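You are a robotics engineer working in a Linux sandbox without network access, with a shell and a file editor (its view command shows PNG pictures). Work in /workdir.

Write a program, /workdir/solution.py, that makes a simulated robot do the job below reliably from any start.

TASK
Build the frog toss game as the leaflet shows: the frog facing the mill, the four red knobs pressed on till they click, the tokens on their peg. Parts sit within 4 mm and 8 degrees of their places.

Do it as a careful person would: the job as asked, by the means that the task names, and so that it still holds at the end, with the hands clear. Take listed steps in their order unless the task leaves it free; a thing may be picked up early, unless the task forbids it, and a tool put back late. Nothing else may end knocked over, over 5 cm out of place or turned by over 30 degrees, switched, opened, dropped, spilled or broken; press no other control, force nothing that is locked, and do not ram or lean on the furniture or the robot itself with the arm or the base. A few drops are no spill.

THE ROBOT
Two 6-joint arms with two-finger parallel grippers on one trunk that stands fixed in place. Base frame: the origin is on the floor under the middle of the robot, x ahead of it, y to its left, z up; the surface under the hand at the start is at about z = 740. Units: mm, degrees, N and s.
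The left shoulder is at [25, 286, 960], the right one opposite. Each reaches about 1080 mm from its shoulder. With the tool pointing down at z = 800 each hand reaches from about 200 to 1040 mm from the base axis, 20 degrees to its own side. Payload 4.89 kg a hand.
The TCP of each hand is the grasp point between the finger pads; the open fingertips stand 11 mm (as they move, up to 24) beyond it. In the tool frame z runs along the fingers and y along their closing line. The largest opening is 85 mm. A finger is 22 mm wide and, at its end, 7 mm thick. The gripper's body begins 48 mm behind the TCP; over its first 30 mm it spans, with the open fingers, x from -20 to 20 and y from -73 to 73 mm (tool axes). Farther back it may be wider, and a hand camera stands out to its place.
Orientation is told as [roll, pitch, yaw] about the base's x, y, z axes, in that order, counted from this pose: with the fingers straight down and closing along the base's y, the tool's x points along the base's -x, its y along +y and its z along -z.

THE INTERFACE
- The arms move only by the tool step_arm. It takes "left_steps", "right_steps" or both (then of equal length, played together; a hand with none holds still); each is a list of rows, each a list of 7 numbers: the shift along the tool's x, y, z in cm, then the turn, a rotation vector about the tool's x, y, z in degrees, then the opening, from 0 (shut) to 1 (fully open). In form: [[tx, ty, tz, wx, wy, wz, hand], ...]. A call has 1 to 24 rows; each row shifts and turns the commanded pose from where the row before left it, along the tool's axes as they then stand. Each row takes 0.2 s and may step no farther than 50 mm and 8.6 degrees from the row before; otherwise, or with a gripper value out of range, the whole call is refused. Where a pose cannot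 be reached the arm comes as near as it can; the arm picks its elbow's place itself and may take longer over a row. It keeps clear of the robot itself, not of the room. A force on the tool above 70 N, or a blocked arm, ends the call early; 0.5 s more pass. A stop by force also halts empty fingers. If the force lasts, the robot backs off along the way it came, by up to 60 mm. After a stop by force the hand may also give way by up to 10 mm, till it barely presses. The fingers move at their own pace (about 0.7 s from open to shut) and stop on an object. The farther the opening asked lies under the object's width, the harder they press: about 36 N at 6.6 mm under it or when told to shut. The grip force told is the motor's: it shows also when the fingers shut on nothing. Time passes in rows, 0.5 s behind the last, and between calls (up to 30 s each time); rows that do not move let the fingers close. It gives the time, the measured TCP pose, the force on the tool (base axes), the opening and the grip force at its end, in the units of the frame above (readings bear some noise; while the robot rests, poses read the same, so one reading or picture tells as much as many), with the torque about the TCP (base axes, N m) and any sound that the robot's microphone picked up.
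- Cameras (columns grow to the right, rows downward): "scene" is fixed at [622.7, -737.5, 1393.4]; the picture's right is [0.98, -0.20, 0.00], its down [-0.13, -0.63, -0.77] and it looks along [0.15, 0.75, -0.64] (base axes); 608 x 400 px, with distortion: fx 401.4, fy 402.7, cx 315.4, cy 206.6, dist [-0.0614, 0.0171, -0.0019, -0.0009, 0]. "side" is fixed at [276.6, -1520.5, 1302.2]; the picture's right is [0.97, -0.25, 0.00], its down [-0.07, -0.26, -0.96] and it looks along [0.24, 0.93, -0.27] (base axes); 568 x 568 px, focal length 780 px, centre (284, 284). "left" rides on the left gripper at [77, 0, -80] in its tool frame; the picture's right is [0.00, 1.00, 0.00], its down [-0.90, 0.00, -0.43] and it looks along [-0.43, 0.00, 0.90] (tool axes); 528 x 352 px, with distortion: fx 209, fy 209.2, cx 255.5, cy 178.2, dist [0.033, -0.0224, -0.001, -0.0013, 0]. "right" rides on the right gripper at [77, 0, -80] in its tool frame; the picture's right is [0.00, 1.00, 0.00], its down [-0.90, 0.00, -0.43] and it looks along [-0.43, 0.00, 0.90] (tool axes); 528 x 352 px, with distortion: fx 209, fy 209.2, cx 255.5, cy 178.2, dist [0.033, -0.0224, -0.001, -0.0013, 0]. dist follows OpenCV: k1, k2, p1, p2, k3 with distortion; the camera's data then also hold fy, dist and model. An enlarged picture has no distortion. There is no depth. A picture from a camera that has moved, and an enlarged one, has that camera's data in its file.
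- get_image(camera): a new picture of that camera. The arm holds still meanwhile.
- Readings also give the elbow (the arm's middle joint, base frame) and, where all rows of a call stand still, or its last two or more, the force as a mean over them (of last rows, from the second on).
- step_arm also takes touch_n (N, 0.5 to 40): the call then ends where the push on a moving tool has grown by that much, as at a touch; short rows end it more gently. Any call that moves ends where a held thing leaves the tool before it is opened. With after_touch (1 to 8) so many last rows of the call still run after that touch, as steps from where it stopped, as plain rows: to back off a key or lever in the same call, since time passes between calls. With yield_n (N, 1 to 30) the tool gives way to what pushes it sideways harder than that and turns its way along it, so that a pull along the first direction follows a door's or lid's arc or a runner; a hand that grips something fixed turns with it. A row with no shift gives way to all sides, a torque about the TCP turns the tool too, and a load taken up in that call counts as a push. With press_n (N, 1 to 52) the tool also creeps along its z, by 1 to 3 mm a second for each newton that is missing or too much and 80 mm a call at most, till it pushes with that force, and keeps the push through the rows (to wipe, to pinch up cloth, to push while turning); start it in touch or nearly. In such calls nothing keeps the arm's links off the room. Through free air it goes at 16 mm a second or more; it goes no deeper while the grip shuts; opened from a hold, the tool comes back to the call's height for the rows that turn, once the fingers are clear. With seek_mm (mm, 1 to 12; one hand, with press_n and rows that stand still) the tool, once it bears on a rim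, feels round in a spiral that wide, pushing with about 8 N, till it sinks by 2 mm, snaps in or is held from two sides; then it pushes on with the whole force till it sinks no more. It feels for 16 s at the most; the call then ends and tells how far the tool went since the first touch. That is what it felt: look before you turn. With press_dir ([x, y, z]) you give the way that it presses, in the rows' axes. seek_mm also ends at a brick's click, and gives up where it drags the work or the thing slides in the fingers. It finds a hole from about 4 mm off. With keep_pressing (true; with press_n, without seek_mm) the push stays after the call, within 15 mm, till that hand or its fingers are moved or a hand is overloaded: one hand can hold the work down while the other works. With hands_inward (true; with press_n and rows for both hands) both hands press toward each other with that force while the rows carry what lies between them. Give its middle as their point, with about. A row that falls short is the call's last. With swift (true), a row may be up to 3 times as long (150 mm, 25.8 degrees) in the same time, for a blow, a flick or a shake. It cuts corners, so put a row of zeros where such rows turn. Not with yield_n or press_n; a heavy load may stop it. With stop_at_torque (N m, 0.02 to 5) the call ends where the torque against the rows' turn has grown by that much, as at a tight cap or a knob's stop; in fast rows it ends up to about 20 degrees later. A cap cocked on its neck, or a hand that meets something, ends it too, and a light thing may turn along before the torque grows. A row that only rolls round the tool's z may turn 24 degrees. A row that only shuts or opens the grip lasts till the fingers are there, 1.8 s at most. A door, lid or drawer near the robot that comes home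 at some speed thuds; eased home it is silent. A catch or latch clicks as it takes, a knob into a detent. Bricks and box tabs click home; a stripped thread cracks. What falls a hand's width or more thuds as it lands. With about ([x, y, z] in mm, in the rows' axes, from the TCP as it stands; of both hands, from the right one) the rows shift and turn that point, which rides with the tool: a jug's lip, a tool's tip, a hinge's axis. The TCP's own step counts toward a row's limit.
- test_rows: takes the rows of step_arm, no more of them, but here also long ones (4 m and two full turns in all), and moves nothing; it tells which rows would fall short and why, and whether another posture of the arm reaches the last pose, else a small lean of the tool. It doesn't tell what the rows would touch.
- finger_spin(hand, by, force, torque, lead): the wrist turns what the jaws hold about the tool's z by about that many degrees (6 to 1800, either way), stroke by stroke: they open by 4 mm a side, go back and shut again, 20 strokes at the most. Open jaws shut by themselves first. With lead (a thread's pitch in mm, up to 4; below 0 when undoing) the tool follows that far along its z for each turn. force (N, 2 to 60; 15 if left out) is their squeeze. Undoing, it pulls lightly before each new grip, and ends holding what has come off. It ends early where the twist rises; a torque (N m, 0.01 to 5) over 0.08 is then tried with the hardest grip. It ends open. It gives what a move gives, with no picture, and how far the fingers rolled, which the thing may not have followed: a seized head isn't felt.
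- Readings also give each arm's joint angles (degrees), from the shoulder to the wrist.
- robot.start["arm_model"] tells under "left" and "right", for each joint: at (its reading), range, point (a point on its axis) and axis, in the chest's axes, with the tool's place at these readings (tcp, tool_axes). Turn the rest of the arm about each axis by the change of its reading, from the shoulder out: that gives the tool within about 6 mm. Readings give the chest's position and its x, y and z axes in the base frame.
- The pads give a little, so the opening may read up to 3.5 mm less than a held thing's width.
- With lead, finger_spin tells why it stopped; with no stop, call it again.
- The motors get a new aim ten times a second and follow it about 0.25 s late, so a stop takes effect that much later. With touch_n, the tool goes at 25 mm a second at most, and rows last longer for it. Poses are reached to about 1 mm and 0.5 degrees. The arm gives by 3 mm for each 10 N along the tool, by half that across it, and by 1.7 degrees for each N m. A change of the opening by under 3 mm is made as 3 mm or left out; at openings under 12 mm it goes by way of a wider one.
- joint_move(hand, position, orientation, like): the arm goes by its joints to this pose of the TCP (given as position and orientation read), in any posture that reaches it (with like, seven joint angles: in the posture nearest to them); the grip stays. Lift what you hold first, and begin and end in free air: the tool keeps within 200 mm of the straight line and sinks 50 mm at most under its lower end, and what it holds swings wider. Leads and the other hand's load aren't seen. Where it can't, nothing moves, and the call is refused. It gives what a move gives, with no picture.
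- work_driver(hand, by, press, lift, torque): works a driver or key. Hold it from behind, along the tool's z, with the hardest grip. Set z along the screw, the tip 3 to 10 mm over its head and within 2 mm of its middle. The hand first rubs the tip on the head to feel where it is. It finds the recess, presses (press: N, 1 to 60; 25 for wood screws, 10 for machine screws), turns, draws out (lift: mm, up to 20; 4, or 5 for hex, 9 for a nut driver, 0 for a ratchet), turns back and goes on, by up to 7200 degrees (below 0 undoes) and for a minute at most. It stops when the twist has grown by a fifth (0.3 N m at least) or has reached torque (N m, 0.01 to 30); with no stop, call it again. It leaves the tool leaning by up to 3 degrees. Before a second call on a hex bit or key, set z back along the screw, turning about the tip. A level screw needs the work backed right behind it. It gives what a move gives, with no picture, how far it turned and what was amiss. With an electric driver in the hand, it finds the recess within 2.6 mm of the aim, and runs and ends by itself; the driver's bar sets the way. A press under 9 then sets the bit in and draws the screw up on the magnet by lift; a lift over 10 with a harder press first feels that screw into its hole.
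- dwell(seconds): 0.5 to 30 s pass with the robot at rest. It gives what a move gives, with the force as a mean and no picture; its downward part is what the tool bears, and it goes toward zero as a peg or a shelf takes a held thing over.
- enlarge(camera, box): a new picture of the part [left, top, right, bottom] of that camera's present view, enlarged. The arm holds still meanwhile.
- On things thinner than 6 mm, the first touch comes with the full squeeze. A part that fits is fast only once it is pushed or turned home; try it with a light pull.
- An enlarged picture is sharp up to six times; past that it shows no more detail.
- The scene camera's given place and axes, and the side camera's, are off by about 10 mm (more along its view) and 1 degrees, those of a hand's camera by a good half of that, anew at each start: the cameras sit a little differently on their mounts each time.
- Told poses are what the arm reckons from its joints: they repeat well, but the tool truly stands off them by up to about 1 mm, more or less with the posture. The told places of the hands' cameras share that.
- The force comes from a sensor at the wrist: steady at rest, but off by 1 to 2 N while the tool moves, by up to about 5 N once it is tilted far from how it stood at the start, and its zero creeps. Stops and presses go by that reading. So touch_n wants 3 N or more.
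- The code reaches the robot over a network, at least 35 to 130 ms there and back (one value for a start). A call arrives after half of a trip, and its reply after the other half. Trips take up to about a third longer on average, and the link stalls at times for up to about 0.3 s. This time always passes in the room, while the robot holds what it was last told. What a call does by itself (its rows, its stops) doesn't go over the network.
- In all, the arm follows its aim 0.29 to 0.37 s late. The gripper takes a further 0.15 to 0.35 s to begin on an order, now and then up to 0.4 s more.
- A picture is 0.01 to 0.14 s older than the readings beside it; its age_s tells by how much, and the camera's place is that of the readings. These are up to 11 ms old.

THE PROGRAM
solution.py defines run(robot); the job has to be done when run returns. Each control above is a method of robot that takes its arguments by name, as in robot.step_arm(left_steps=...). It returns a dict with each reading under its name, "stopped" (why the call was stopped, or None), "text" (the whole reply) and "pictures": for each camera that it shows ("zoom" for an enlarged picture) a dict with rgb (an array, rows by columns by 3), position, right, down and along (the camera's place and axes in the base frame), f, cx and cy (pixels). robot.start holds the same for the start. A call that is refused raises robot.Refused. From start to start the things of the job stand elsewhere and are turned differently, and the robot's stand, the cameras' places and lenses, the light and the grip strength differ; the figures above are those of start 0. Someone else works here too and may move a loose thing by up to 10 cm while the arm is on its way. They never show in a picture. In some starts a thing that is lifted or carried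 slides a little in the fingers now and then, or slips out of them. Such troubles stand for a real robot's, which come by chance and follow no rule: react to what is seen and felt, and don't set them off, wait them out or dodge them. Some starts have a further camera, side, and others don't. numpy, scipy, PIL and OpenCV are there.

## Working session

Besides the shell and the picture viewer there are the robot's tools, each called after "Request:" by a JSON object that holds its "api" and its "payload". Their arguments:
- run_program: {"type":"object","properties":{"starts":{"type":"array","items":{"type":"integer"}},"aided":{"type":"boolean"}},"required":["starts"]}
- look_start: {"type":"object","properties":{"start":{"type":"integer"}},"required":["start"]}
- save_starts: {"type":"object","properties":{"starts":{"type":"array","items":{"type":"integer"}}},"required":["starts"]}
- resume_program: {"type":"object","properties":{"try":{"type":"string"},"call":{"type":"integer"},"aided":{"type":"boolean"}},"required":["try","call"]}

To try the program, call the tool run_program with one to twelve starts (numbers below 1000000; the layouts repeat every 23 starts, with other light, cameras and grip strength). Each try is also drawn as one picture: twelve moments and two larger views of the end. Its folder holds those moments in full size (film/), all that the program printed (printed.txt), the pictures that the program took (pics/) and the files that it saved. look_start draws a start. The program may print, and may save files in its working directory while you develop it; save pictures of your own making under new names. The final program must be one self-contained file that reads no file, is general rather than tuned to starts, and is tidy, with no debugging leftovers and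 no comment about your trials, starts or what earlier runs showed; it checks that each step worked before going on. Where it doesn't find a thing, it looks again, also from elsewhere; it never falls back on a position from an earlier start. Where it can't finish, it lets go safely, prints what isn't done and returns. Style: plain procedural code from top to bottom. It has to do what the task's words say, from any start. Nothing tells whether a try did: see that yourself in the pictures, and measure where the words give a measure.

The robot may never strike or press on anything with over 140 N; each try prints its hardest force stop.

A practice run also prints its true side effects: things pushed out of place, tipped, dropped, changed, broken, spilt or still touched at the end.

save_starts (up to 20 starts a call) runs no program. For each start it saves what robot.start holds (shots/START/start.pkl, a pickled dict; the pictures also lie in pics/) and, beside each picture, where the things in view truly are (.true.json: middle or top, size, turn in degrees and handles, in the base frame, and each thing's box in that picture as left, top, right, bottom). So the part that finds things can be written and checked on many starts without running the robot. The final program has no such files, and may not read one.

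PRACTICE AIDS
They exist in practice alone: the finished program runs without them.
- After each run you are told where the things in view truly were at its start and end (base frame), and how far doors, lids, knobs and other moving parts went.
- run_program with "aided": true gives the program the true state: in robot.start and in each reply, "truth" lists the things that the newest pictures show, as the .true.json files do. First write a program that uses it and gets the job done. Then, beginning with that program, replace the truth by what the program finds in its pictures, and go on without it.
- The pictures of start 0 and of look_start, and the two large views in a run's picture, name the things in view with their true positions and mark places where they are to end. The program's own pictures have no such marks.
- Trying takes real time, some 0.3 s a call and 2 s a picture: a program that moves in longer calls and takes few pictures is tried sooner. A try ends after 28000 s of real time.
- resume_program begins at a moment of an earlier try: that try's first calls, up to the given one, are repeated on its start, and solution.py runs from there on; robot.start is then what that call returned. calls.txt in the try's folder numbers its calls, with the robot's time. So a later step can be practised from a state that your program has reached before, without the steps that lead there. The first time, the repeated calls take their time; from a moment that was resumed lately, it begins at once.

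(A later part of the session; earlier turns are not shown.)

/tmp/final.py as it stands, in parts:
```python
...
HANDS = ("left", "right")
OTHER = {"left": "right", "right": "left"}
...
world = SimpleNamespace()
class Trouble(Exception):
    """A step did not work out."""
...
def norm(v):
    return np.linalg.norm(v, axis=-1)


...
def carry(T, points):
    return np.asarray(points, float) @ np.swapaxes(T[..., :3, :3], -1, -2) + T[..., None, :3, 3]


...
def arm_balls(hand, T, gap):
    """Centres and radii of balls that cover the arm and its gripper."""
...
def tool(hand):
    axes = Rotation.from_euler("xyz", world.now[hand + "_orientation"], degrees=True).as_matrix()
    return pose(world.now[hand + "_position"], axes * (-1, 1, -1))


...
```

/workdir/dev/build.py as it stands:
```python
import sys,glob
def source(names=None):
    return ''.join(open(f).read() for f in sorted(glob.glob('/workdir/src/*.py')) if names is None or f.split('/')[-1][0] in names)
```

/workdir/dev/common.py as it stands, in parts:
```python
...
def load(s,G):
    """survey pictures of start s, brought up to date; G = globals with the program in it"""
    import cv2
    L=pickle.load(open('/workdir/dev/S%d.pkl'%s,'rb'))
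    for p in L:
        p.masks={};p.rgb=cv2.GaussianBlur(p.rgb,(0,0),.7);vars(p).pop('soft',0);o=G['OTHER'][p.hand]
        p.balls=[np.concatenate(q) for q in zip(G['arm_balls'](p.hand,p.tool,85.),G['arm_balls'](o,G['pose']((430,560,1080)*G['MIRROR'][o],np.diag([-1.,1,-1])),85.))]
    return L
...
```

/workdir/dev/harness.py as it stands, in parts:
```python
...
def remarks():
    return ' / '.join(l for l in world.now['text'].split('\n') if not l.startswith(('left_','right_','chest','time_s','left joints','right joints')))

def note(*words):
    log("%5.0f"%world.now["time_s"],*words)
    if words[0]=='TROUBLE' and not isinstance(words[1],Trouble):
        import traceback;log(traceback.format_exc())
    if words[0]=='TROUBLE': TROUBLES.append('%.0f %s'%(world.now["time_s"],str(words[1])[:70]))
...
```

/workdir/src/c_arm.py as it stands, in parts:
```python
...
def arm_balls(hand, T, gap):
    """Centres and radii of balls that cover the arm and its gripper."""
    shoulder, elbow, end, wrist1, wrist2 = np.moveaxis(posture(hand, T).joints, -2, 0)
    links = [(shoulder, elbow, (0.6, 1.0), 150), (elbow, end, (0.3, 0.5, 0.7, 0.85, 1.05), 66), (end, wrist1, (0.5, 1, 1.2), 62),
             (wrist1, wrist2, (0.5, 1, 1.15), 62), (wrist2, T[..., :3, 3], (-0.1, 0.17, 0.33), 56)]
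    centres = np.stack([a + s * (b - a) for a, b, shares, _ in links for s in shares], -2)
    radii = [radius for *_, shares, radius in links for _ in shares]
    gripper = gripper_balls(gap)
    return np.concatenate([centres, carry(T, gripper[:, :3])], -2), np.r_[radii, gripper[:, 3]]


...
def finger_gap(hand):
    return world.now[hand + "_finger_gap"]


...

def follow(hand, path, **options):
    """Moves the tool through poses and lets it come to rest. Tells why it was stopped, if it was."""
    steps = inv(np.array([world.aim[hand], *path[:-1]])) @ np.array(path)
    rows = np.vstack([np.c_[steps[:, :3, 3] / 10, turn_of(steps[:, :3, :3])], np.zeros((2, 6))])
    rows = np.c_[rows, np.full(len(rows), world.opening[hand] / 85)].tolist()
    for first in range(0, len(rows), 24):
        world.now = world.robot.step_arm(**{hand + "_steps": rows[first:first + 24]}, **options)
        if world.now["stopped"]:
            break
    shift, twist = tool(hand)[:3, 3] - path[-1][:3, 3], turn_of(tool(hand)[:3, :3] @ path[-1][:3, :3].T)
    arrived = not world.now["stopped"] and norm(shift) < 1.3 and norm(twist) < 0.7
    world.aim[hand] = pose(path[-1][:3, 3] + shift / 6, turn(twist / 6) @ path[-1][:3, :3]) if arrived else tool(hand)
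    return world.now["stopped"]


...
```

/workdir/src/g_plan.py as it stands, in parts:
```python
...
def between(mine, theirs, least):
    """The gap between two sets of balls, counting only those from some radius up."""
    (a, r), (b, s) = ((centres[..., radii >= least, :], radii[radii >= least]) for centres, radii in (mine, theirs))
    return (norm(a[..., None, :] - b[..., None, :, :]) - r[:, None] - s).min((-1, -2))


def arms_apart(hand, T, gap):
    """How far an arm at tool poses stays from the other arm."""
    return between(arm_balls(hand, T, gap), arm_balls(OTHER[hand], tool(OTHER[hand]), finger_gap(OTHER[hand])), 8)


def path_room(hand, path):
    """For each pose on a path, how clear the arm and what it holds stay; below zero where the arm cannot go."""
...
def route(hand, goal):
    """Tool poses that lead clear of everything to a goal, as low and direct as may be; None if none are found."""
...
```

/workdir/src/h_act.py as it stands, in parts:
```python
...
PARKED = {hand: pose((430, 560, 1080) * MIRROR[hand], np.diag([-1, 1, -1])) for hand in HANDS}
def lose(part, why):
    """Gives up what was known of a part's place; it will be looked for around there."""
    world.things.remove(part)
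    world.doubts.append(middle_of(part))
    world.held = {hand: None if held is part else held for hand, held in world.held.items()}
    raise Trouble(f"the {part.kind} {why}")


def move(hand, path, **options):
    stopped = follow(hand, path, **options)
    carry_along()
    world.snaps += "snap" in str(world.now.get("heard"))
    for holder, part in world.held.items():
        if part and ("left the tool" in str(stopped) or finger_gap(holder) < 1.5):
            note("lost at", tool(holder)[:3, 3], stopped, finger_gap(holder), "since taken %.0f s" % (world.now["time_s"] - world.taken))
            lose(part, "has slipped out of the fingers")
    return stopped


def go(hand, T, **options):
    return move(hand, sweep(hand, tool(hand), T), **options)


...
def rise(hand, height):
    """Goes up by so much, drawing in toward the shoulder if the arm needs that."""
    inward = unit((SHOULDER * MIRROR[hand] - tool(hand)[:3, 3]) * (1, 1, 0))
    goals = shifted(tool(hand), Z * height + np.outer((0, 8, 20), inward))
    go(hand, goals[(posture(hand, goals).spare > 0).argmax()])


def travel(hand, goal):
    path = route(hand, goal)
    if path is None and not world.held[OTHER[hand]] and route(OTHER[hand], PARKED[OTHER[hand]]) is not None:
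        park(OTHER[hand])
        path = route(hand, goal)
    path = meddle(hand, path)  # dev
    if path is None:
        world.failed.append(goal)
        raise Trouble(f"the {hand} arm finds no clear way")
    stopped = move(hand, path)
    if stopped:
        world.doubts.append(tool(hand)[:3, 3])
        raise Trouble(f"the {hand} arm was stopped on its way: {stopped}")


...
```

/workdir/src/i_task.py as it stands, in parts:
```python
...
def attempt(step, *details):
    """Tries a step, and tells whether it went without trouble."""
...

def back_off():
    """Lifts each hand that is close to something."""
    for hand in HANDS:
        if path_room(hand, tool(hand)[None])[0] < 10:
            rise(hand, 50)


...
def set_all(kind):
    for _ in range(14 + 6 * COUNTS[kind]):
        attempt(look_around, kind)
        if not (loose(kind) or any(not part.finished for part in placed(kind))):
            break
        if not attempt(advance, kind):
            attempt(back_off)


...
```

```bash
cd /workdir; sed -n 1120,1175p runs/024_start74/calls.txt | tr '\n' ';'; echo; ls runs/024_start74/pics | tail -300 | grep png | tr '\n' ' ' | cut -c1-2500
```

```text
1120 1171.5 s enlarge;1121 1171.5 s enlarge;1122 1171.5 s enlarge;1123 1171.6 s enlarge;1124 1174.9 s step_arm;1125 1174.9 s enlarge;1126 1175.0 s enlarge;1127 1175.0 s enlarge;1128 1175.1 s enlarge;1129 1175.1 s enlarge;1130 1175.2 s enlarge;1131 1180.9 s step_arm;1132 1182.8 s step_arm;1133 1182.8 s enlarge;1134 1182.8 s enlarge;1135 1182.9 s enlarge;1136 1182.9 s enlarge;1137 1183.0 s enlarge;1138 1183.0 s enlarge;1139 1186.6 s step_arm;1140 1187.9 s step_arm;1141 1190.7 s step_arm;1142 1192.5 s step_arm;1143 1194.0 s step_arm;1144 1227.9 s step_arm;1145 1227.9 s enlarge;1146 1229.2 s step_arm;1147 1231.7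 s step_arm;1148 1233.6 s step_arm;1149 1235.0 s step_arm;1150 1237.8 s step_arm;1151 1242.1 s step_arm;1152 1243.8 s step_arm;1153 1245.3 s step_arm;1154 1249.9 s step_arm;1155 1254.6 s step_arm;1156 1254.7 s enlarge;1157 1255.9 s step_arm;1158 1258.4 s step_arm;1159 1260.3 s step_arm;1160 1261.8 s step_arm;1161 1267.4 s step_arm;1162 1268.3 s step_arm;1163 1274.0 s step_arm;1164 1274.9 s step_arm;1165 1274.9 s enlarge;1166 1275.0 s enlarge;1167 1275.0 s enlarge;1168 1275.1 s enlarge;1169 1275.1 s enlarge;1170 1276.5 s step_arm;1171 1276.6 s enlarge;1172 1276.6 s enlarge;1173 1276.7 s enlarge;1174 1276.7 s enlarge;1175 1276.7 s enlarge;
722_zoom.png 723_zoom.png 724_zoom.png 725_zoom.png 726_zoom.png 729_zoom.png 730_zoom.png 731_zoom.png 732_zoom.png 733_zoom.png 742_zoom.png 743_zoom.png 744_zoom.png 745_zoom.png 746_zoom.png 749_zoom.png 750_zoom.png 751_zoom.png 752_zoom.png 753_zoom.png 759_zoom.png 760_zoom.png 767_zoom.png 768_zoom.png 769_zoom.png 770_zoom.png 771_zoom.png 772_zoom.png 773_zoom.png 774_zoom.png 775_zoom.png 776_zoom.png 778_zoom.png 779_zoom.png 780_zoom.png 781_zoom.png 782_zoom.png 783_zoom.png 784_zoom.png 785_zoom.png 786_zoom.png 787_zoom.png 792_zoom.png 793_zoom.png 794_zoom.png 795_zoom.png 796_zoom.png 797_zoom.png 798_zoom.png 799_zoom.png 800_zoom.png 801_zoom.png 803_zoom.png 804_zoom.png 805_zoom.png 806_zoom.png 807_zoom.png 808_zoom.png 809_zoom.png 810_zoom.png 811_zoom.png 812_zoom.png 816_zoom.png 817_zoom.png 818_zoom.png 819_zoom.png 820_zoom.png 821_zoom.png 822_zoom.png 823_zoom.png 824_zoom.png 825_zoom.png 828_zoom.png 836_zoom.png 837_zoom.png 838_zoom.png 839_zoom.png 840_zoom.png 842_zoom.png 843_zoom.png 844_zoom.png 845_zoom.png 846_zoom.png 855_zoom.png 856_zoom.png 857_zoom.png 858_zoom.png 859_zoom.png 862_zoom.png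 863_zoom.png 864_zoom.png 865_zoom.png 866_zoom.png 870_zoom.png 879_zoom.png 880_zoom.png 881_zoom.png 882_zoom.png 883_zoom.png 885_zoom.png 886_zoom.png 887_zoom.png 888_zoom.png 889_zoom.png 894_zoom.png 895_zoom.png 896_zoom.png 897_zoom.png 898_zoom.png 901_zoom.png 902_zoom.png 903_zoom.png 904_zoom.png 905_zoom.png 908_zoom.png 916_zoom.png 917_zoom.png 918_zoom.png 919_zoom.png 921_zoom.png 922_zoom.png 923_zoom.png 924_zoom.png 930_zoom.png 931_zoom.png 932_zoom.png 933_zoom.png 936_zoom.png 937_zoom.png 938_zoom.png 939_zoom.png 942_zoom.png 951_zoom.png 952_zoom.png 953_zoom.png 954_zoom.png 956_zoom.png 957_zoom.png 958_zoom.png 959_zoom.png 968_zoom.png 969_zoom.png 970_zoom.png 971_zoom.png 974_zoom.png 975_zoom.png 976_zoom.png 977_zoom.png 981_zoom.png 994_zoom.png 
```

```bash
cd /workdir; cp solution.py bak/final_024.py; cat > solution.py <<'E'
def run(robot):
    print(robot.start['text'])
    print(robot.dwell(seconds=2)['text'])
E
python - <<'E'
import json,glob
for n in range(1120,1200):
    for f in glob.glob('/workdir/runs/024_start74/pics/%03d_*.json'%n):
        d=json.load(open(f));print(n,{k:v for k,v in d.items() if k in('position','along')})
E
```

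```text
1120 {'position': [543.1, 267.6, 936.9], 'along': [0.746, -0.5561, -0.3664]}
1121 {'position': [543.1, 267.6, 936.9], 'along': [0.746, -0.5561, -0.3664]}
1122 {'position': [543.1, 267.6, 936.9], 'along': [0.746, -0.5561, -0.3664]}
1125 {'position': [789.2, 135.8, 959.1], 'along': [-0.2535, 0.3325, -0.9084]}
1126 {'position': [789.2, 135.8, 959.1], 'along': [-0.2535, 0.3324, -0.9084]}
1127 {'position': [543.1, 267.6, 936.8], 'along': [0.746, -0.5561, -0.3664]}
1128 {'position': [543.1, 267.6, 936.8], 'along': [0.746, -0.5561, -0.3664]}
1129 {'position': [543.1, 267.6, 936.8], 'along': [0.746, -0.5561, -0.3664]}
1134 {'position': [544.9, -230.3, 892.6], 'along': [0.5491, -0.2878, -0.7846]}
1142 {'position': [654.8, 245.7, 928.6], 'along': [0.5599, -0.3329, -0.7588]}
1143 {'position': [654.8, 245.7, 928.5], 'along': [0.5598, -0.3329, -0.7588]}
1144 {'position': [848.1, 105.1, 1030.1], 'along': [-0.6267, 0.1746, -0.7595]}
1145 {'position': [848.1, 105.1, 1030.1], 'along': [-0.6266, 0.1747, -0.7595]}
1146 {'position': [848.1, 105.1, 1030.2], 'along': [-0.6266, 0.1747, -0.7595]}
1148 {'position': [660.5, 242.6, 926.5], 'along': [0.5159, -0.308, -0.7993]}
1149 {'position': [660.5, 242.7, 926.5], 'along': [0.516, -0.308, -0.7993]}
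1150 {'position': [848.0, 105.4, 1030.2], 'along': [-0.6264, 0.1747, -0.7597]}
1151 {'position': [848.0, 105.4, 1030.2], 'along': [-0.6264, 0.1747, -0.7597]}
1152 {'position': [848.0, 105.4, 1030.2], 'along': [-0.6263, 0.1747, -0.7597]}
1159 {'position': [659.1, 241.6, 904.6], 'along': [0.5239, -0.2948, -0.7992]}
1160 {'position': [659.1, 241.6, 904.6], 'along': [0.5239, -0.2948, -0.7992]}
1161 {'position': [848.0, 105.4, 1030.3], 'along': [-0.6263, 0.1747, -0.7598]}
1162 {'position': [848.0, 105.4, 1030.3], 'along': [-0.6263, 0.1747, -0.7598]}
1163 {'position': [848.0, 105.4, 1030.3], 'along': [-0.6263, 0.1747, -0.7598]}
1166 {'position': [658.8, 242.4, 947.9], 'along': [0.5236, -0.2952, -0.7992]}
1167 {'position': [658.8, 242.4, 947.9], 'along': [0.5236, -0.2951, -0.7992]}
1168 {'position': [848.0, 105.4, 1030.2], 'along': [-0.6263, 0.1747, -0.7598]}
1169 {'position': [848.0, 105.4, 1030.3], 'along': [-0.6263, 0.1747, -0.7598]}
1170 {'position': [848.0, 105.4, 1030.3], 'along': [-0.6263, 0.1747, -0.7598]}
1173 {'position': [848.4, 242.2, 1014.5], 'along': [-0.4247, -0.5726, -0.7012]}
1174 {'position': [848.4, 242.2, 1014.5], 'along': [-0.4247, -0.5727, -0.7012]}
1175 {'position': [848.4, 242.2, 1014.5], 'along': [-0.4246, -0.5727, -0.7013]}
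1176 {'position': [848.3, 242.2, 1014.6], 'along': [-0.4246, -0.5727, -0.7013]}
1177 {'position': [848.4, 242.2, 1014.6], 'along': [-0.4245, -0.5727, -0.7013]}
1178 {'position': [848.4, 242.2, 1014.6], 'along': [-0.4245, -0.5727, -0.7013]}
1180 {'position': [666.3, 239.7, 1013.9], 'along': [0.4463, -0.5592, -0.6986]}
1181 {'position': [666.3, 239.7, 1013.9], 'along': [0.4463, -0.5593, -0.6986]}
1182 {'position': [666.3, 239.7, 1013.9], 'along': [0.4462, -0.5593, -0.6986]}
1183 {'position': [666.4, 239.8, 1013.9], 'along': [0.4462, -0.5593, -0.6986]}
1184 {'position': [666.4, 239.8, 1013.8], 'along': [0.4461, -0.5593, -0.6986]}
1185 {'position': [666.4, 239.8, 1013.8], 'along': [0.4461, -0.5593, -0.6986]}
1187 {'position': [621.4, 62.2, 1013.9], 'along': [0.657, 0.2829, -0.6988]}
1188 {'position': [621.4, 62.3, 1013.9], 'along': [0.657, 0.2828, -0.6988]}
1189 {'position': [621.4, 62.3, 1013.9], 'along': [0.657, 0.2828, -0.6988]}
1190 {'position': [621.5, 62.3, 1014.0], 'along': [0.657, 0.2828, -0.6988]}
1191 {'position': [621.5, 62.3, 1014.0], 'along': [0.657, 0.2827, -0.6988]}
1192 {'position': [621.5, 62.3, 1014.0], 'along': [0.657, 0.2827, -0.6989]}
1194 {'position': [781.0, -25.9, 1014.5], 'along': [-0.1053, 0.7049, -0.7015]}
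1195 {'position': [781.0, -25.9, 1014.5], 'along': [-0.1052, 0.7049, -0.7015]}
1196 {'position': [781.0, -25.9, 1014.5], 'along': [-0.1051, 0.7049, -0.7015]}
1197 {'position': [781.1, -25.9, 1014.4], 'along': [-0.1051, 0.7049, -0.7015]}
1198 {'position': [781.1, -25.9, 1014.4], 'along': [-0.1051, 0.7049, -0.7015]}
1199 {'position': [781.1, -25.9, 1014.4], 'along': [-0.105, 0.7049, -0.7016]}
```

Request:
{"api": "resume_program", "payload": {"try": "024_start74", "call": 1143}}

```text
start 74: the program ran to its end; ended at 1193 s after 1 calls; force stops 0; side effects: none; picture: runs/025_start74/film.png
truly, at the start (base frame, mm): green game cabinet middle [758.0, 125.0, 776.0], turned 13.0 degrees; long divider middle [922.0, 385.0, 767.0], turned -97.0 degrees; short divider middle [879.0, 390.0, 767.0], turned -97.0 degrees; cream game deck middle [694.0, 422.0, 763.0], turned -106.0 degrees; green back board middle [890.0, -191.0, 790.0], turned -88.0 degrees; brass frog middle [818.0, -193.0, 771.0], turned -88.0 degrees; black mill post middle [562.0, 108.0, 762.0], turned -170.0 degrees; blue bridge middle [731.0, -418.0, 768.0], turned 14.0 degrees; black mill post middle [573.0, -255.0, 762.0], turned 167.0 degrees; blue bridge middle [976.0, -210.0, 768.0], turned 172.0 degrees; red paddle mill middle [809.0, -357.0, 755.0], turned -47.0 degrees; brass token middle [626.0, -124.0, 769.0], turned -88.0 degrees; brass token middle [629.0, -199.0, 769.0], turned -88.0 degrees; brass token middle [631.0, -274.0, 769.0], turned -88.0 degrees; red corner knob middle [846.0, -85.0, 765.0], turned -81.0 degrees; red corner knob middle [791.0, -17.0, 749.0], turned 11.0 degrees
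truly, at the end (base frame, mm): green game cabinet middle [759.0, 123.0, 776.0], turned 14.0 degrees; long divider middle [759.0, 123.0, 767.0], turned 14.0 degrees; short divider middle [759.0, 123.0, 767.0], turned -76.0 degrees; cream game deck middle [759.0, 122.0, 813.0], turned -166.0 degrees; green back board middle [780.0, 37.0, 836.0], turned -166.0 degrees; brass frog middle [768.0, 86.0, 835.0], turned -166.0 degrees; black mill post middle [789.0, 155.0, 813.0], turned -166.0 degrees; blue bridge middle [683.0, 109.0, 830.0], turned 14.0 degrees; black mill post middle [717.0, 137.0, 813.0], turned -166.0 degrees; blue bridge middle [976.0, -210.0, 768.0], turned 172.0 degrees; red paddle mill middle [754.0, 145.0, 828.0], turned 14.0 degrees; brass token middle [741.0, 195.0, 816.0], turned 149.0 degrees; brass token middle [741.0, 195.0, 809.0], turned -151.0 degrees; brass token middle [740.0, 195.0, 823.0], turned -92.0 degrees; red corner knob middle [630.0, 183.0, 815.0], turned 164.0 degrees; red corner knob middle [791.0, -17.0, 749.0], turned 11.0 degrees
time_s: 1190.3
left_position: [427.7, 559.7, 1093.7]
left_orientation: [0.1, -0.6, 0.0]
left_wrist_force: [0.4, 0.3, 1.0]
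left_mean force: [0.6, 0.33, 0.89]
left_torque: [-0.05, 0.06, 0.0]
left_finger_gap: 44.6
left_finger_force: 0.1
left_joint angles: [-40.9, -16.9, 0.0, 111.5, 95.2, 89.7, -40.9]
left_elbow: [-29.1, 334.0, 1366.9]
right_position: [631.3, 181.9, 911.1]
right_orientation: [-0.3, 0.0, 165.1]
right_wrist_force: [0.7, 0.0, -0.1]
right_mean force: [0.36, -0.42, -0.1]
right_torque: [-0.02, 0.13, -0.05]
right_finger_gap: 0.0
right_finger_force: 33.5
right_joint angles: [37.2, 51.5, 0.0, 49.1, 100.8, 89.9, -127.9]
right_elbow: [320.7, -214.2, 1225.0]
right joints allow a turn about the tool's z of: [300.0, -40.0]
chest position: [-0.1, -0.0, 960.1]
chest axes: [[1.0, 0.0, 0.0], [0.0, 1.0, 0.0], [0.0, 0.0, 1.0]]
time_s: 1192.8
left_position: [427.8, 559.7, 1093.7]
left_orientation: [0.1, -0.6, 0.0]
left_wrist_force: [0.6, 0.5, 0.9]
left_mean force: [0.55, 0.41, 1.0]
left_torque: [-0.07, 0.08, 0.0]
left_finger_gap: 44.6
left_finger_force: 0.0
left_joint angles: [-40.9, -16.9, 0.0, 111.5, 95.2, 89.7, -40.9]
left_elbow: [-29.1, 334.0, 1366.9]
right_position: [631.4, 181.9, 911.0]
right_orientation: [-0.3, 0.0, 165.1]
right_wrist_force: [0.8, 0.1, -0.2]
right_mean force: [0.81, -0.07, -0.25]
right_torque: [-0.04, 0.15, -0.05]
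right_finger_gap: 0.0
right_finger_force: 33.7
right_joint angles: [37.2, 51.5, 0.0, 49.1, 100.8, 89.9, -127.9]
right_elbow: [320.7, -214.2, 1225.0]
chest position: [-0.1, -0.0, 960.1]
chest axes: [[1.0, 0.0, 0.0], [0.0, 1.0, 0.0], [0.0, 0.0, 1.0]]
```

```bash
cd /workdir; python - <<'E'
import json,glob,os
L=[l.split() for l in open('runs/024_start74/calls.txt')]
e=[(int(l[0]),float(l[1])) for l in L if l[3]=='enlarge']
p=sorted(int(os.path.basename(f).split('_')[0]) for f in glob.glob('runs/024_start74/pics/*_zoom.json'))
print(len(e),len(p));off=None
for (n,t),m in zip(e,p):
    if m-n!=off: off=m-n;print(n,t,m,off)
for (n,t),m in zip(e,p):
    if 1060<n<1160:
        d=json.load(open('runs/024_start74/pics/%03d_zoom.json'%m));print(n,t,d['position'],d['along'])
E
```

```text
723 723
3 4.8 3 0
8 5.0 9 1
17 11.8 19 2
24 16.9 27 3
38 23.7 42 4
45 28.9 50 5
60 38.3 66 6
67 42.0 74 7
81 50.3 89 8
95 57.1 104 9
102 62.2 112 10
117 102.2 128 11
126 121.2 140 14
151 130.5 166 15
164 136.7 180 16
177 150.8 194 17
197 158.8 215 18
207 166.4 226 19
231 179.6 251 20
240 197.0 262 22
266 208.0 289 23
290 219.4 314 24
313 244.8 338 25
322 246.8 348 26
358 265.7 385 27
382 280.2 410 28
402 297.1 431 29
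409 314.5 439 30
441 335.6 472 31
454 346.2 486 32
474 380.9 507 33
481 397.8 515 34
499 411.7 534 35
519 438.5 555 36
527 458.0 564 37
643 565.3 714 71
657 588.3 729 72
686 625.1 759 73
742 658.6 816 74
780 704.4 855 75
803 741.0 879 76
839 784.6 916 77
873 826.6 951 78
915 888.8 994 79
926 921.1 1006 80
959 956.7 1040 81
991 1014.3 1073 82
1016 1064.2 1099 83
1058 1119.7 1142 84
1133 1182.8 1218 85
1156 1254.7 1242 86
1212 1317.7 1299 87
1061 1119.8 [848.1, 105.1, 1030.1] [-0.6266, 0.1747, -0.7595]
1062 1119.9 [848.1, 105.1, 1030.2] [-0.6266, 0.1747, -0.7595]
1064 1123.5 [660.5, 242.6, 926.5] [0.5159, -0.308, -0.7993]
1065 1123.5 [660.5, 242.7, 926.5] [0.516, -0.308, -0.7993]
1066 1123.6 [848.0, 105.4, 1030.2] [-0.6264, 0.1747, -0.7597]
1067 1123.6 [848.0, 105.4, 1030.2] [-0.6264, 0.1747, -0.7597]
1068 1123.7 [848.0, 105.4, 1030.2] [-0.6263, 0.1747, -0.7597]
1075 1136.8 [659.1, 241.6, 904.6] [0.5239, -0.2948, -0.7992]
1076 1136.9 [659.1, 241.6, 904.6] [0.5239, -0.2948, -0.7992]
1077 1136.9 [848.0, 105.4, 1030.3] [-0.6263, 0.1747, -0.7598]
1078 1137.0 [848.0, 105.4, 1030.3] [-0.6263, 0.1747, -0.7598]
1079 1137.0 [848.0, 105.4, 1030.3] [-0.6263, 0.1747, -0.7598]
1082 1142.5 [658.8, 242.4, 947.9] [0.5236, -0.2952, -0.7992]
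1083 1142.5 [658.8, 242.4, 947.9] [0.5236, -0.2951, -0.7992]
1084 1142.6 [848.0, 105.4, 1030.2] [-0.6263, 0.1747, -0.7598]
1085 1142.6 [848.0, 105.4, 1030.3] [-0.6263, 0.1747, -0.7598]
1086 1142.7 [848.0, 105.4, 1030.3] [-0.6263, 0.1747, -0.7598]
1089 1152.0 [848.4, 242.2, 1014.5] [-0.4247, -0.5726, -0.7012]
1090 1152.0 [848.4, 242.2, 1014.5] [-0.4247, -0.5727, -0.7012]
1091 1152.1 [848.4, 242.2, 1014.5] [-0.4246, -0.5727, -0.7013]
1092 1152.1 [848.3, 242.2, 1014.6] [-0.4246, -0.5727, -0.7013]
1093 1152.2 [848.4, 242.2, 1014.6] [-0.4245, -0.5727, -0.7013]
1094 1152.2 [848.4, 242.2, 1014.6] [-0.4245, -0.5727, -0.7013]
1096 1155.6 [666.3, 239.7, 1013.9] [0.4463, -0.5592, -0.6986]
1097 1155.6 [666.3, 239.7, 1013.9] [0.4463, -0.5593, -0.6986]
1098 1155.7 [666.3, 239.7, 1013.9] [0.4462, -0.5593, -0.6986]
1099 1155.7 [666.4, 239.8, 1013.9] [0.4462, -0.5593, -0.6986]
1100 1155.7 [666.4, 239.8, 1013.8] [0.4461, -0.5593, -0.6986]
1101 1155.8 [666.4, 239.8, 1013.8] [0.4461, -0.5593, -0.6986]
1103 1159.1 [621.4, 62.2, 1013.9] [0.657, 0.2829, -0.6988]
1104 1159.2 [621.4, 62.3, 1013.9] [0.657, 0.2828, -0.6988]
1105 1159.2 [621.4, 62.3, 1013.9] [0.657, 0.2828, -0.6988]
1106 1159.3 [621.5, 62.3, 1014.0] [0.657, 0.2828, -0.6988]
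1107 1159.3 [621.5, 62.3, 1014.0] [0.657, 0.2827, -0.6988]
1108 1159.3 [621.5, 62.3, 1014.0] [0.657, 0.2827, -0.6989]
1110 1162.7 [781.0, -25.9, 1014.5] [-0.1053, 0.7049, -0.7015]
1111 1162.7 [781.0, -25.9, 1014.5] [-0.1052, 0.7049, -0.7015]
1112 1162.8 [781.0, -25.9, 1014.5] [-0.1051, 0.7049, -0.7015]
1113 1162.8 [781.1, -25.9, 1014.4] [-0.1051, 0.7049, -0.7015]
1114 1162.9 [781.1, -25.9, 1014.4] [-0.1051, 0.7049, -0.7015]
1115 1162.9 [781.1, -25.9, 1014.4] [-0.105, 0.7049, -0.7016]
1118 1171.4 [755.5, -27.4, 1013.8] [0.0139, 0.7131, -0.7009]
1119 1171.4 [755.5, -27.4, 1013.8] [0.014, 0.7131, -0.7009]
1120 1171.5 [755.4, -27.4, 1013.8] [0.0141, 0.7132, -0.7008]
1121 1171.5 [755.4, -27.3, 1013.8] [0.0142, 0.7132, -0.7008]
1122 1171.5 [755.4, -27.3, 1013.8] [0.0143, 0.7132, -0.7008]
1123 1171.6 [755.4, -27.3, 1013.8] [0.0143, 0.7132, -0.7008]
1125 1174.9 [614.5, 86.3, 1016.2] [0.6893, 0.172, -0.7038]
1126 1175.0 [614.5, 86.2, 1016.2] [0.6892, 0.1721, -0.7039]
1127 1175.0 [614.5, 86.2, 1016.2] [0.6892, 0.1721, -0.7039]
1128 1175.1 [614.5, 86.2, 1016.2] [0.6892, 0.1722, -0.7039]
1129 1175.1 [614.5, 86.2, 1016.2] [0.6892, 0.1722, -0.7039]
1130 1175.2 [614.5, 86.2, 1016.2] [0.6891, 0.1722, -0.7039]
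1133 1182.8 [668.5, 289.0, 1085.3] [-0.0012, -0.5497, -0.8353]
1134 1182.8 [668.5, 289.0, 1085.2] [-0.0012, -0.5497, -0.8354]
1135 1182.9 [668.6, 289.0, 1085.2] [-0.0013, -0.5497, -0.8354]
1136 1182.9 [668.6, 289.0, 1085.2] [-0.0013, -0.5497, -0.8354]
1137 1183.0 [668.6, 289.0, 1085.2] [-0.0013, -0.5496, -0.8354]
1138 1183.0 [668.6, 289.0, 1085.2] [-0.0013, -0.5496, -0.8354]
1145 1227.9 [806.7, -107.8, 889.6] [-0.1272, 0.4782, -0.8691]
1156 1254.7 [670.5, -124.6, 932.3] [0.0486, -0.1306, -0.9903]
```

```bash
cd /workdir; sed -n 527,645p runs/024_start74/calls.txt | awk '{printf "%s %s %s; ",$1,$2,substr($4,1,1)}'; echo; ls runs/024_start74/pics | grep json | sort -n | awk -F_ '$1>560 && $1<716' | tr '\n' ' '
```

```text
527 458.0 e; 528 458.0 e; 529 458.1 e; 530 458.1 e; 531 459.5 s; 532 459.5 e; 533 459.6 e; 534 459.6 e; 535 459.7 e; 536 461.1 s; 537 462.6 s; 538 465.2 s; 539 467.5 s; 540 467.5 e; 541 467.6 e; 542 467.6 e; 543 467.7 e; 544 469.9 s; 545 471.0 s; 546 471.0 e; 547 471.1 e; 548 471.1 e; 549 471.2 e; 550 472.9 s; 551 473.8 s; 552 474.7 s; 553 475.6 s; 554 476.4 s; 555 477.4 s; 556 478.3 s; 557 479.1 s; 558 480.1 s; 559 481.0 s; 560 481.8 s; 561 482.8 s; 562 483.7 s; 563 484.5 s; 564 485.5 s; 565 486.4 s; 566 487.2 s; 567 488.2 s; 568 489.1 s; 569 490.0 s; 570 490.9 s; 571 491.8 s; 572 492.7 s; 573 493.6 s; 574 494.5 s; 575 495.4 s; 576 496.3 s; 577 497.2 s; 578 498.1 s; 579 499.0 s; 580 499.9 s; 581 500.8 s; 582 501.7 s; 583 502.6 s; 584 503.5 s; 585 504.4 s; 586 505.3 s; 587 506.2 s; 588 507.1 s; 589 508.0 s; 590 508.9 s; 591 509.8 s; 592 510.7 s; 593 511.6 s; 594 512.5 s; 595 513.4 s; 596 514.3 s; 597 515.2 s; 598 516.1 s; 599 517.0 s; 600 517.9 s; 601 518.8 s; 602 519.7 s; 603 520.6 s; 604 521.5 s; 605 522.4 s; 606 523.3 s; 607 524.2 s; 608 525.1 s; 609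 526.0 s; 610 527.0 s; 611 527.8 s; 612 528.8 s; 613 529.7 s; 614 530.5 s; 615 531.5 s; 616 532.4 s; 617 533.2 s; 618 534.2 s; 619 535.1 s; 620 536.0 s; 621 536.9 s; 622 537.8 s; 623 538.6 s; 624 539.6 s; 625 540.5 s; 626 541.3 s; 627 542.2 s; 628 543.2 s; 629 544.0 s; 630 545.0 s; 631 545.9 s; 632 546.7 s; 633 547.7 s; 634 548.6 s; 635 549.5 s; 636 550.4 s; 637 551.3 s; 638 552.1 s; 639 553.1 s; 640 557.8 s; 641 563.4 s; 642 565.3 s; 643 565.3 e; 644 566.7 s; 645 569.1 s; 
564_zoom.json 565_zoom.json 566_zoom.json 567_zoom.json 569_zoom.json 570_zoom.json 571_zoom.json 572_zoom.json 577_zoom.json 578_zoom.json 579_zoom.json 580_zoom.json 583_zoom.json 584_zoom.json 585_zoom.json 586_zoom.json 714_zoom.json 
```

Request:
{"api": "resume_program", "payload": {"try": "024_start74", "call": 550}}

```text
start 74: the program ran to its end; ended at 475 s after 1 calls; force stops 0; side effects: none; picture: runs/026_start74/film.png
truly, at the start (base frame, mm): green game cabinet middle [758.0, 125.0, 776.0], turned 13.0 degrees; long divider middle [922.0, 385.0, 767.0], turned -97.0 degrees; short divider middle [879.0, 390.0, 767.0], turned -97.0 degrees; cream game deck middle [694.0, 422.0, 763.0], turned -106.0 degrees; green back board middle [890.0, -191.0, 790.0], turned -88.0 degrees; brass frog middle [818.0, -193.0, 771.0], turned -88.0 degrees; black mill post middle [562.0, 108.0, 762.0], turned -170.0 degrees; blue bridge middle [731.0, -418.0, 768.0], turned 14.0 degrees; black mill post middle [573.0, -255.0, 762.0], turned 167.0 degrees; blue bridge middle [976.0, -210.0, 768.0], turned 172.0 degrees; red paddle mill middle [809.0, -357.0, 755.0], turned -47.0 degrees; brass token middle [626.0, -124.0, 769.0], turned -88.0 degrees; brass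 token middle [629.0, -199.0, 769.0], turned -88.0 degrees; brass token middle [631.0, -274.0, 769.0], turned -88.0 degrees; red corner knob middle [846.0, -85.0, 765.0], turned -81.0 degrees; red corner knob middle [791.0, -17.0, 749.0], turned 11.0 degrees
truly, at the end (base frame, mm): green game cabinet middle [759.0, 123.0, 776.0], turned 14.0 degrees; long divider middle [759.0, 123.0, 767.0], turned 14.0 degrees; short divider middle [759.0, 123.0, 767.0], turned -76.0 degrees; cream game deck middle [759.0, 122.0, 813.0], turned -166.0 degrees; green back board middle [890.0, -190.0, 790.0], turned -88.0 degrees; brass frog middle [818.0, -193.0, 771.0], turned -88.0 degrees; black mill post middle [562.0, 108.0, 762.0], turned -170.0 degrees; blue bridge middle [731.0, -418.0, 768.0], turned 14.0 degrees; black mill post middle [573.0, -255.0, 762.0], turned 167.0 degrees; blue bridge middle [976.0, -210.0, 768.0], turned 172.0 degrees; red paddle mill middle [809.0, -357.0, 755.0], turned -47.0 degrees; brass token middle [626.0, -124.0, 769.0], turned -88.0 degrees; brass token middle [629.0, -199.0, 769.0], turned -88.0 degrees; brass token middle [631.0, -274.0, 769.0], turned -88.0 degrees; red corner knob middle [631.0, 183.0, 816.0], turned 165.0 degrees; red corner knob middle [791.0, -17.0, 749.0], turned 11.0 degrees
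time_s: 472.9
left_position: [689.0, 248.3, 881.2]
left_orientation: [54.3, 6.4, 98.2]
left_wrist_force: [-1.2, -2.3, 1.7]
left_torque: [0.24, -0.29, -0.17]
left_finger_gap: 0.0
left_finger_force: 33.6
left_joint angles: [-0.4, 61.7, 0.0, 37.0, 44.8, 79.9, 89.4]
left_elbow: [434.0, 416.0, 1161.9]
right_position: [614.0, 183.5, 852.0]
right_orientation: [0.7, 43.7, -179.9]
right_wrist_force: [1.1, -1.2, -1.5]
right_torque: [0.13, 0.01, 0.07]
right_finger_gap: 0.0
right_finger_force: 34.1
right_joint angles: [46.7, 50.4, 0.0, 80.7, 163.8, 120.7, -142.3]
right_elbow: [279.1, -177.0, 1230.8]
right hand out of reach, approached as far as the arm can: row 1 (row 1: the arm would meet the other arm; short by 6.0 mm and 6.0 degrees)
right joints allow a turn about the tool's z of: [310.0, -30.0]
chest position: [-0.1, -0.0, 960.1]
chest axes: [[1.0, 0.0, 0.0], [0.0, 1.0, 0.0], [0.0, 0.0, 1.0]]
time_s: 475.4
left_position: [689.0, 248.3, 881.2]
left_orientation: [54.3, 6.4, 98.2]
left_wrist_force: [-1.0, -2.1, 1.7]
left_mean force: [-1.26, -2.12, 1.74]
left_torque: [0.23, -0.27, -0.15]
left_finger_gap: 0.0
left_finger_force: 33.6
left_joint angles: [-0.4, 61.7, 0.0, 37.0, 44.8, 79.9, 89.4]
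left_elbow: [434.0, 416.0, 1161.9]
right_position: [614.0, 183.5, 852.0]
right_orientation: [0.7, 43.7, -179.9]
right_wrist_force: [1.0, -1.4, -1.5]
right_mean force: [1.0, -1.28, -1.46]
right_torque: [0.16, 0.0, 0.09]
right_finger_gap: 0.0
right_finger_force: 33.8
right_joint angles: [46.7, 50.4, 0.0, 80.7, 163.8, 120.7, -142.3]
right_elbow: [279.1, -177.0, 1230.8]
chest position: [-0.1, -0.0, 960.1]
chest axes: [[1.0, 0.0, 0.0], [0.0, 1.0, 0.0], [0.0, 0.0, 1.0]]
```

Request:
{"api": "resume_program", "payload": {"try": "024_start74", "call": 552}}

```text
start 74: the program ran to its end; ended at 477 s after 1 calls; force stops 0; side effects: none; picture: runs/027_start74/film.png
truly, at the start (base frame, mm): green game cabinet middle [758.0, 125.0, 776.0], turned 13.0 degrees; long divider middle [922.0, 385.0, 767.0], turned -97.0 degrees; short divider middle [879.0, 390.0, 767.0], turned -97.0 degrees; cream game deck middle [694.0, 422.0, 763.0], turned -106.0 degrees; green back board middle [890.0, -191.0, 790.0], turned -88.0 degrees; brass frog middle [818.0, -193.0, 771.0], turned -88.0 degrees; black mill post middle [562.0, 108.0, 762.0], turned -170.0 degrees; blue bridge middle [731.0, -418.0, 768.0], turned 14.0 degrees; black mill post middle [573.0, -255.0, 762.0], turned 167.0 degrees; blue bridge middle [976.0, -210.0, 768.0], turned 172.0 degrees; red paddle mill middle [809.0, -357.0, 755.0], turned -47.0 degrees; brass token middle [626.0, -124.0, 769.0], turned -88.0 degrees; brass token middle [629.0, -199.0, 769.0], turned -88.0 degrees; brass token middle [631.0, -274.0, 769.0], turned -88.0 degrees; red corner knob middle [846.0, -85.0, 765.0], turned -81.0 degrees; red corner knob middle [791.0, -17.0, 749.0], turned 11.0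 degrees
truly, at the end (base frame, mm): green game cabinet middle [759.0, 123.0, 776.0], turned 14.0 degrees; long divider middle [759.0, 123.0, 767.0], turned 14.0 degrees; short divider middle [759.0, 123.0, 767.0], turned -76.0 degrees; cream game deck middle [759.0, 122.0, 813.0], turned -166.0 degrees; green back board middle [890.0, -190.0, 790.0], turned -88.0 degrees; brass frog middle [818.0, -193.0, 771.0], turned -88.0 degrees; black mill post middle [562.0, 108.0, 762.0], turned -170.0 degrees; blue bridge middle [731.0, -418.0, 768.0], turned 14.0 degrees; black mill post middle [573.0, -255.0, 762.0], turned 167.0 degrees; blue bridge middle [976.0, -210.0, 768.0], turned 172.0 degrees; red paddle mill middle [809.0, -357.0, 755.0], turned -47.0 degrees; brass token middle [626.0, -124.0, 769.0], turned -88.0 degrees; brass token middle [629.0, -199.0, 769.0], turned -88.0 degrees; brass token middle [631.0, -274.0, 769.0], turned -88.0 degrees; red corner knob middle [631.0, 183.0, 816.0], turned 165.0 degrees; red corner knob middle [791.0, -17.0, 749.0], turned 11.0 degrees
time_s: 474.6
left_position: [689.1, 248.3, 881.2]
left_orientation: [54.3, 6.4, 98.2]
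left_wrist_force: [-1.4, -2.1, 1.9]
left_torque: [0.23, -0.33, -0.14]
left_finger_gap: 0.0
left_finger_force: 33.6
left_joint angles: [-0.4, 61.7, 0.0, 37.0, 44.8, 79.9, 89.4]
left_elbow: [434.0, 416.0, 1161.9]
right_position: [614.0, 183.5, 852.0]
right_orientation: [0.7, 43.7, -179.9]
right_wrist_force: [1.1, -1.2, -1.6]
right_torque: [0.15, 0.0, 0.06]
right_finger_gap: 0.0
right_finger_force: 34.1
right_joint angles: [46.7, 50.4, 0.0, 80.7, 163.8, 120.7, -142.3]
right_elbow: [279.1, -177.0, 1230.8]
right hand out of reach, approached as far as the arm can: row 1 (row 1: the arm would meet the other arm; short by 25.0 mm and 0.0 degrees)
right joints allow a turn about the tool's z of: [310.0, -30.0]
chest position: [-0.1, -0.0, 960.1]
chest axes: [[1.0, 0.0, 0.0], [0.0, 1.0, 0.0], [0.0, 0.0, 1.0]]
time_s: 477.2
left_position: [689.0, 248.3, 881.2]
left_orientation: [54.3, 6.4, 98.2]
left_wrist_force: [-1.4, -1.9, 1.8]
left_mean force: [-1.26, -2.1, 1.73]
left_torque: [0.2, -0.31, -0.11]
left_finger_gap: 0.0
left_finger_force: 33.6
left_joint angles: [-0.4, 61.7, 0.0, 37.0, 44.8, 79.9, 89.4]
left_elbow: [434.0, 416.0, 1161.9]
right_position: [614.0, 183.5, 852.0]
right_orientation: [0.7, 43.7, -179.9]
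right_wrist_force: [0.9, -1.3, -1.4]
right_mean force: [1.0, -1.3, -1.45]
right_torque: [0.15, -0.01, 0.09]
right_finger_gap: 0.0
right_finger_force: 33.8
right_joint angles: [46.7, 50.4, 0.0, 80.7, 163.8, 120.7, -142.3]
right_elbow: [279.1, -177.0, 1230.8]
chest position: [-0.1, -0.0, 960.1]
chest axes: [[1.0, 0.0, 0.0], [0.0, 1.0, 0.0], [0.0, 0.0, 1.0]]
```

```bash
cd /workdir; cat > dev/s1.py <<'E'
exec(open('/workdir/dev/off.py').read())
world.now={'left_position':[689.0,248.3,881.2],'left_orientation':[54.3,6.4,98.2],'left_finger_gap':0.,'right_position':[614.0,183.5,852.0],'right_orientation':[0.7,43.7,-179.9],'right_finger_gap':0.}
a=arm_balls('left',tool('left'),0);b=arm_balls('right',tool('right'),0)
G=norm(a[0][:,None]-b[0][None])-a[1][:,None]-b[1]
for k in np.argsort(G.ravel())[:6]:
    i,j=np.unravel_index(k,G.shape);print(G[i,j].round(1),i,j,a[0][i],a[1][i],b[0][j],b[1][j])
print(arms_apart('right',tool('right'),0), between(a,b,40), len(a[1]))
print(tool('left'),tool('right'))
print([ (i,j,G[i,j].round()) for i in range(16) for j in range(16) if G[i,j]<90])
E
OMP_NUM_THREADS=1 python dev/s1.py; grep -l "out of reach" runs/*/log.txt | head
```

```text
49.2 1 12 [ 433.95  422.7  1161.95] 150.0 [ 455.39  195.35 1035.14] 62.0
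57.9 1 13 [ 433.95  422.7  1161.95] 150.0 [ 430.02  186.43 1044.52] 56.0
60.2 21 105 [669.8  237.74 873.43] 2.0 [628.58 192.86 847.58] 4.0
60.4 20 105 [671.57 237.72 871.01] 2.0 [628.58 192.86 847.58] 4.0
60.6 1 11 [ 433.95  422.7  1161.95] 150.0 [ 446.74  186.17 1027.02] 62.0
60.9 75 105 [673.93 237.69 867.78] 2.0 [628.58 192.86 847.58] 4.0
49.208365841632656 49.208365841632656 131
[[  0.14  -0.59  -0.79 689.  ]
 [ -0.98   0.01  -0.18 248.3 ]
 [  0.11   0.81  -0.58 881.2 ]
 [  0.     0.     0.     1.  ]] [[  0.72  -0.01   0.69 614.  ]
 [  0.    -1.    -0.01 183.5 ]
 [  0.69   0.01  -0.72 852.  ]
 [  0.     0.     0.     1.  ]]
[(0, 11, np.float64(79.0)), (0, 12, np.float64(75.0)), (0, 13, np.float64(73.0)), (1, 11, np.float64(61.0)), (1, 12, np.float64(49.0)), (1, 13, np.float64(58.0)), (1, 14, np.float64(86.0))]
```

```bash
cd /workdir; cat > dev/s2.py <<'E'
import pickle,glob,numpy as np
s=pickle.load(open(sorted(glob.glob('/workdir/shots/*/start.pkl'))[0],'rb'))
m=s['arm_model']
for h in ('left','right'):
    print(h,str(m[h])[:1500])
print(s['left_elbow'],s['left_joint angles'])
E
python dev/s2.py
```

```text
left {'at': [14.63, 13.7, 0.0, 87.74, 101.42, 90.0, 14.62], 'range': [[-170.0, 170.0], [-95.0, 112.0], [0.0, 0.0], [2.0, 164.0], [-66.0, 273.0], [-170.0, 170.0], [-175.0, 175.0]], 'point': [[60.0, 420.0, 0.0], [25.1, 286.5, 0.0], [25.1, 286.5, 0.0], [155.6, 387.8, 412.9], [527.4, 290.7, 335.2], [495.3, 167.8, 335.2], [592.0, 142.6, 235.2]], 'axis': [[0.0, 0.0, -1.0], [0.2527, 0.9676, 0.0], [0.0, 0.0, 0.0], [0.2527, 0.9676, 0.0], [-0.2527, -0.9676, 0.0], [0.9676, -0.2527, -0.0002], [0.0002, -0.0001, 1.0]], 'slides': [False, False, False, False, False, False, False], 'tcp': [592.0, 142.6, 93.1], 'tool_axes': [[-1.0, 0.0002, 0.0002], [0.0002, 1.0, 0.0001], [-0.0002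, 0.0001, -1.0]]}
right {'at': [-5.41, 1.17, 0.0, 111.58, 112.77, 90.01, -5.44], 'range': [[-170.0, 170.0], [-95.0, 112.0], [0.0, 0.0], [2.0, 164.0], [-66.0, 273.0], [-170.0, 170.0], [-175.0, 175.0]], 'point': [[60.0, -420.0, 0.0], [73.0, -282.6, 0.0], [73.0, -282.6, 0.0], [69.3, -413.9, 424.9], [429.2, -447.9, 273.3], [441.2, -321.5, 273.3], [540.7, -331.0, 173.4]], 'axis': [[0.0, 0.0, 1.0], [0.0943, 0.9955, 0.0], [0.0, 0.0, 0.0], [0.0943, 0.9955, 0.0], [-0.0943, -0.9955, 0.0], [-0.9955, 0.0943, -0.0004], [0.0003, -0.0002, -1.0]], 'slides': [False, False, False, False, False, False, False], 'tcp': [540.8, -331.0, 31.3], 'tool_axes': [[-1.0, -0.0005, -0.0003], [-0.0005, 1.0, -0.0002], [0.0003, -0.0002, -1.0]]}
[156.0, 388.1, 1372.9] [14.6, 13.7, 0.0, 87.7, 101.4, 90.0, 14.6]
```

```bash
cd /workdir; python - <<'E'
p='src/c_arm.py';s=open(p).read()
s=s.replace('''    links = [(shoulder, elbow, (0.6, 1.0), 150), (elbow, end, (0.3, 0.5, 0.7, 0.85, 1.05), 66), (end, wrist1, (0.5, 1, 1.2), 62),
             (wrist1, wrist2, (0.5, 1, 1.15), 62), (wrist2, T[..., :3, 3], (-0.1, 0.17, 0.33), 56)]
''','''    inward = wrist1 - end
    links = [(shoulder + inward, elbow + inward, (0.4, 0.6, 0.8), 70), (elbow, elbow + inward, (0, 0.6, 1.15), 72),
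             (elbow, end, (0.3, 0.5, 0.7, 0.85, 1.05), 66), (end, wrist1, (0.5, 1, 1.2), 62),
             (wrist1, wrist2, (0.5, 1, 1.15), 62), (wrist2, T[..., :3, 3], (-0.1, 0.17, 0.33), 56)]
''')
open(p,'w').write(s)
E
sed -i 's/range(16)/range(20)/g' dev/s1.py; OMP_NUM_THREADS=1 python dev/s1.py
```

```text
13.9 5 16 [ 435.06  268.6  1161.95] 72.0 [ 455.39  195.35 1035.14] 62.0
15.4 5 17 [ 435.06  268.6  1161.95] 72.0 [ 430.02  186.43 1044.52] 56.0
19.5 2 17 [ 360.12  288.16 1121.56] 70.0 [ 430.02  186.43 1044.52] 56.0
24.6 5 15 [ 435.06  268.6  1161.95] 72.0 [ 446.74  186.17 1027.02] 62.0
26.6 2 16 [ 360.12  288.16 1121.56] 70.0 [ 455.39  195.35 1035.14] 62.0
31.8 2 15 [ 360.12  288.16 1121.56] 70.0 [ 446.74  186.17 1027.02] 62.0
13.852054418783297 13.852054418783297 135
[[  0.14  -0.59  -0.79 689.  ]
 [ -0.98   0.01  -0.18 248.3 ]
 [  0.11   0.81  -0.58 881.2 ]
 [  0.     0.     0.     1.  ]] [[  0.72  -0.01   0.69 614.  ]
 [  0.    -1.    -0.01 183.5 ]
 [  0.69   0.01  -0.72 852.  ]
 [  0.     0.     0.     1.  ]]
[(1, 12, np.float64(89.0)), (1, 13, np.float64(67.0)), (1, 14, np.float64(72.0)), (1, 15, np.float64(66.0)), (1, 16, np.float64(67.0)), (1, 17, np.float64(54.0)), (2, 13, np.float64(76.0)), (2, 14, np.float64(57.0)), (2, 15, np.float64(32.0)), (2, 16, np.float64(27.0)), (2, 17, np.float64(19.0)), (2, 18, np.float64(72.0)), (4, 15, np.float64(73.0)), (4, 16, np.float64(61.0)), (4, 17, np.float64(67.0)), (5, 14, np.float64(64.0)), (5, 15, np.float64(25.0)), (5, 16, np.float64(14.0)), (5, 17, np.float64(15.0)), (5, 18, np.float64(61.0))]
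```

```bash
cd /workdir; python - <<'E'
def sub(p,a,b):
    s=open(p).read();assert s.count(a)==1,(p,a,s.count(a));open(p,'w').write(s.replace(a,b))
sub('src/g_plan.py','''    """How far an arm at tool poses stays from the other arm."""
    return between(arm_balls(hand, T, gap), arm_balls(OTHER[hand], tool(OTHER[hand]), finger_gap(OTHER[hand])), 8)
''','''    """How far an arm at tool poses stays from the other arm. The robot itself keeps its big links a little apart."""
    mine, theirs = arm_balls(hand, T, gap), arm_balls(OTHER[hand], tool(OTHER[hand]), finger_gap(OTHER[hand]))
    return np.minimum(between(mine, theirs, 8), between(mine, theirs, 50) - 16)
''')
sub('src/c_arm.py','''        if world.now["stopped"]:
            break
''','''        if world.now["stopped"] or fell_short():
            break
''')
sub('src/c_arm.py','''def follow(hand, path, **options):
''','''def fell_short():
    return "out of reach" in world.now["text"]


def follow(hand, path, **options):
''')
sub('src/h_act.py','''            lose(part, "has slipped out of the fingers")
    return stopped
''','''            lose(part, "has slipped out of the fingers")
    if fell_short() and norm(carry(tool(hand), 60 * np.eye(3)) - carry(path[-1], 60 * np.eye(3))).max() > 4:
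        world.failed.append(path[-1])
        note("short", remarks())
        raise Trouble(f"the {hand} arm cannot get there")
    return stopped
''')
sub('src/h_act.py','''    path = route(hand, goal)
    if path is None and not world.held[OTHER[hand]] and route(OTHER[hand], PARKED[OTHER[hand]]) is not None:
''','''    path = route(hand, goal)
    crowded = path is None or arms_apart(hand, goal, finger_gap(hand)) < 35
    if crowded and not world.held[OTHER[hand]] and route(OTHER[hand], PARKED[OTHER[hand]]) is not None:
''')
sub('src/i_task.py','''    """Lifts each hand that is close to something."""
    for hand in HANDS:
        if path_room(hand, tool(hand)[None])[0] < 10:
            rise(hand, 50)
''','''    """Lifts each hand that is close to something, and takes the free ones out of the way."""
    for hand in HANDS:
        if path_room(hand, tool(hand)[None])[0] < 10:
            attempt(rise, hand, 50)
    for hand in HANDS:
        attempt(park, hand)
''')
s=open('src/i_task.py').read().replace('attempt(back_off)','back_off()')
s=s.replace('''    for hand in HANDS:
        attempt(park, hand)
    undone''','''    back_off()
    undone''')
open('src/i_task.py','w').write(s)
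E
cat > solution.py <<'E'
import sys; sys.path.insert(0,'/workdir/dev')
import build as B_; exec(compile(B_.source(),'program','exec')); exec(open('/workdir/dev/harness.py').read())
exec(open('/workdir/dev/drops.py').read())
DROPS={'long divider':1,'short divider':1,'deck':1,'knob':2,'frog':1,'back board':1,'post':1,'mill':1,'bridge':1,'token':2}
E
cp solution.py dev/sol_drops.py; cat dev/log.sh
```

```text
#!/bin/bash
# log.sh [run prefix] : compact log
d=$(ls -d /workdir/runs/$1* | tail -1); echo $d; sed -z 's/\n *(v\([0-9]*\): [0-9]*)/ v\1/g' $(ls $d/log.txt $d/printed.txt 2>/dev/null | head -1) | sed 's/  */ /g; s/\([ [|-]\)0\./\1./g' | cut -c1-${2:-170}
```

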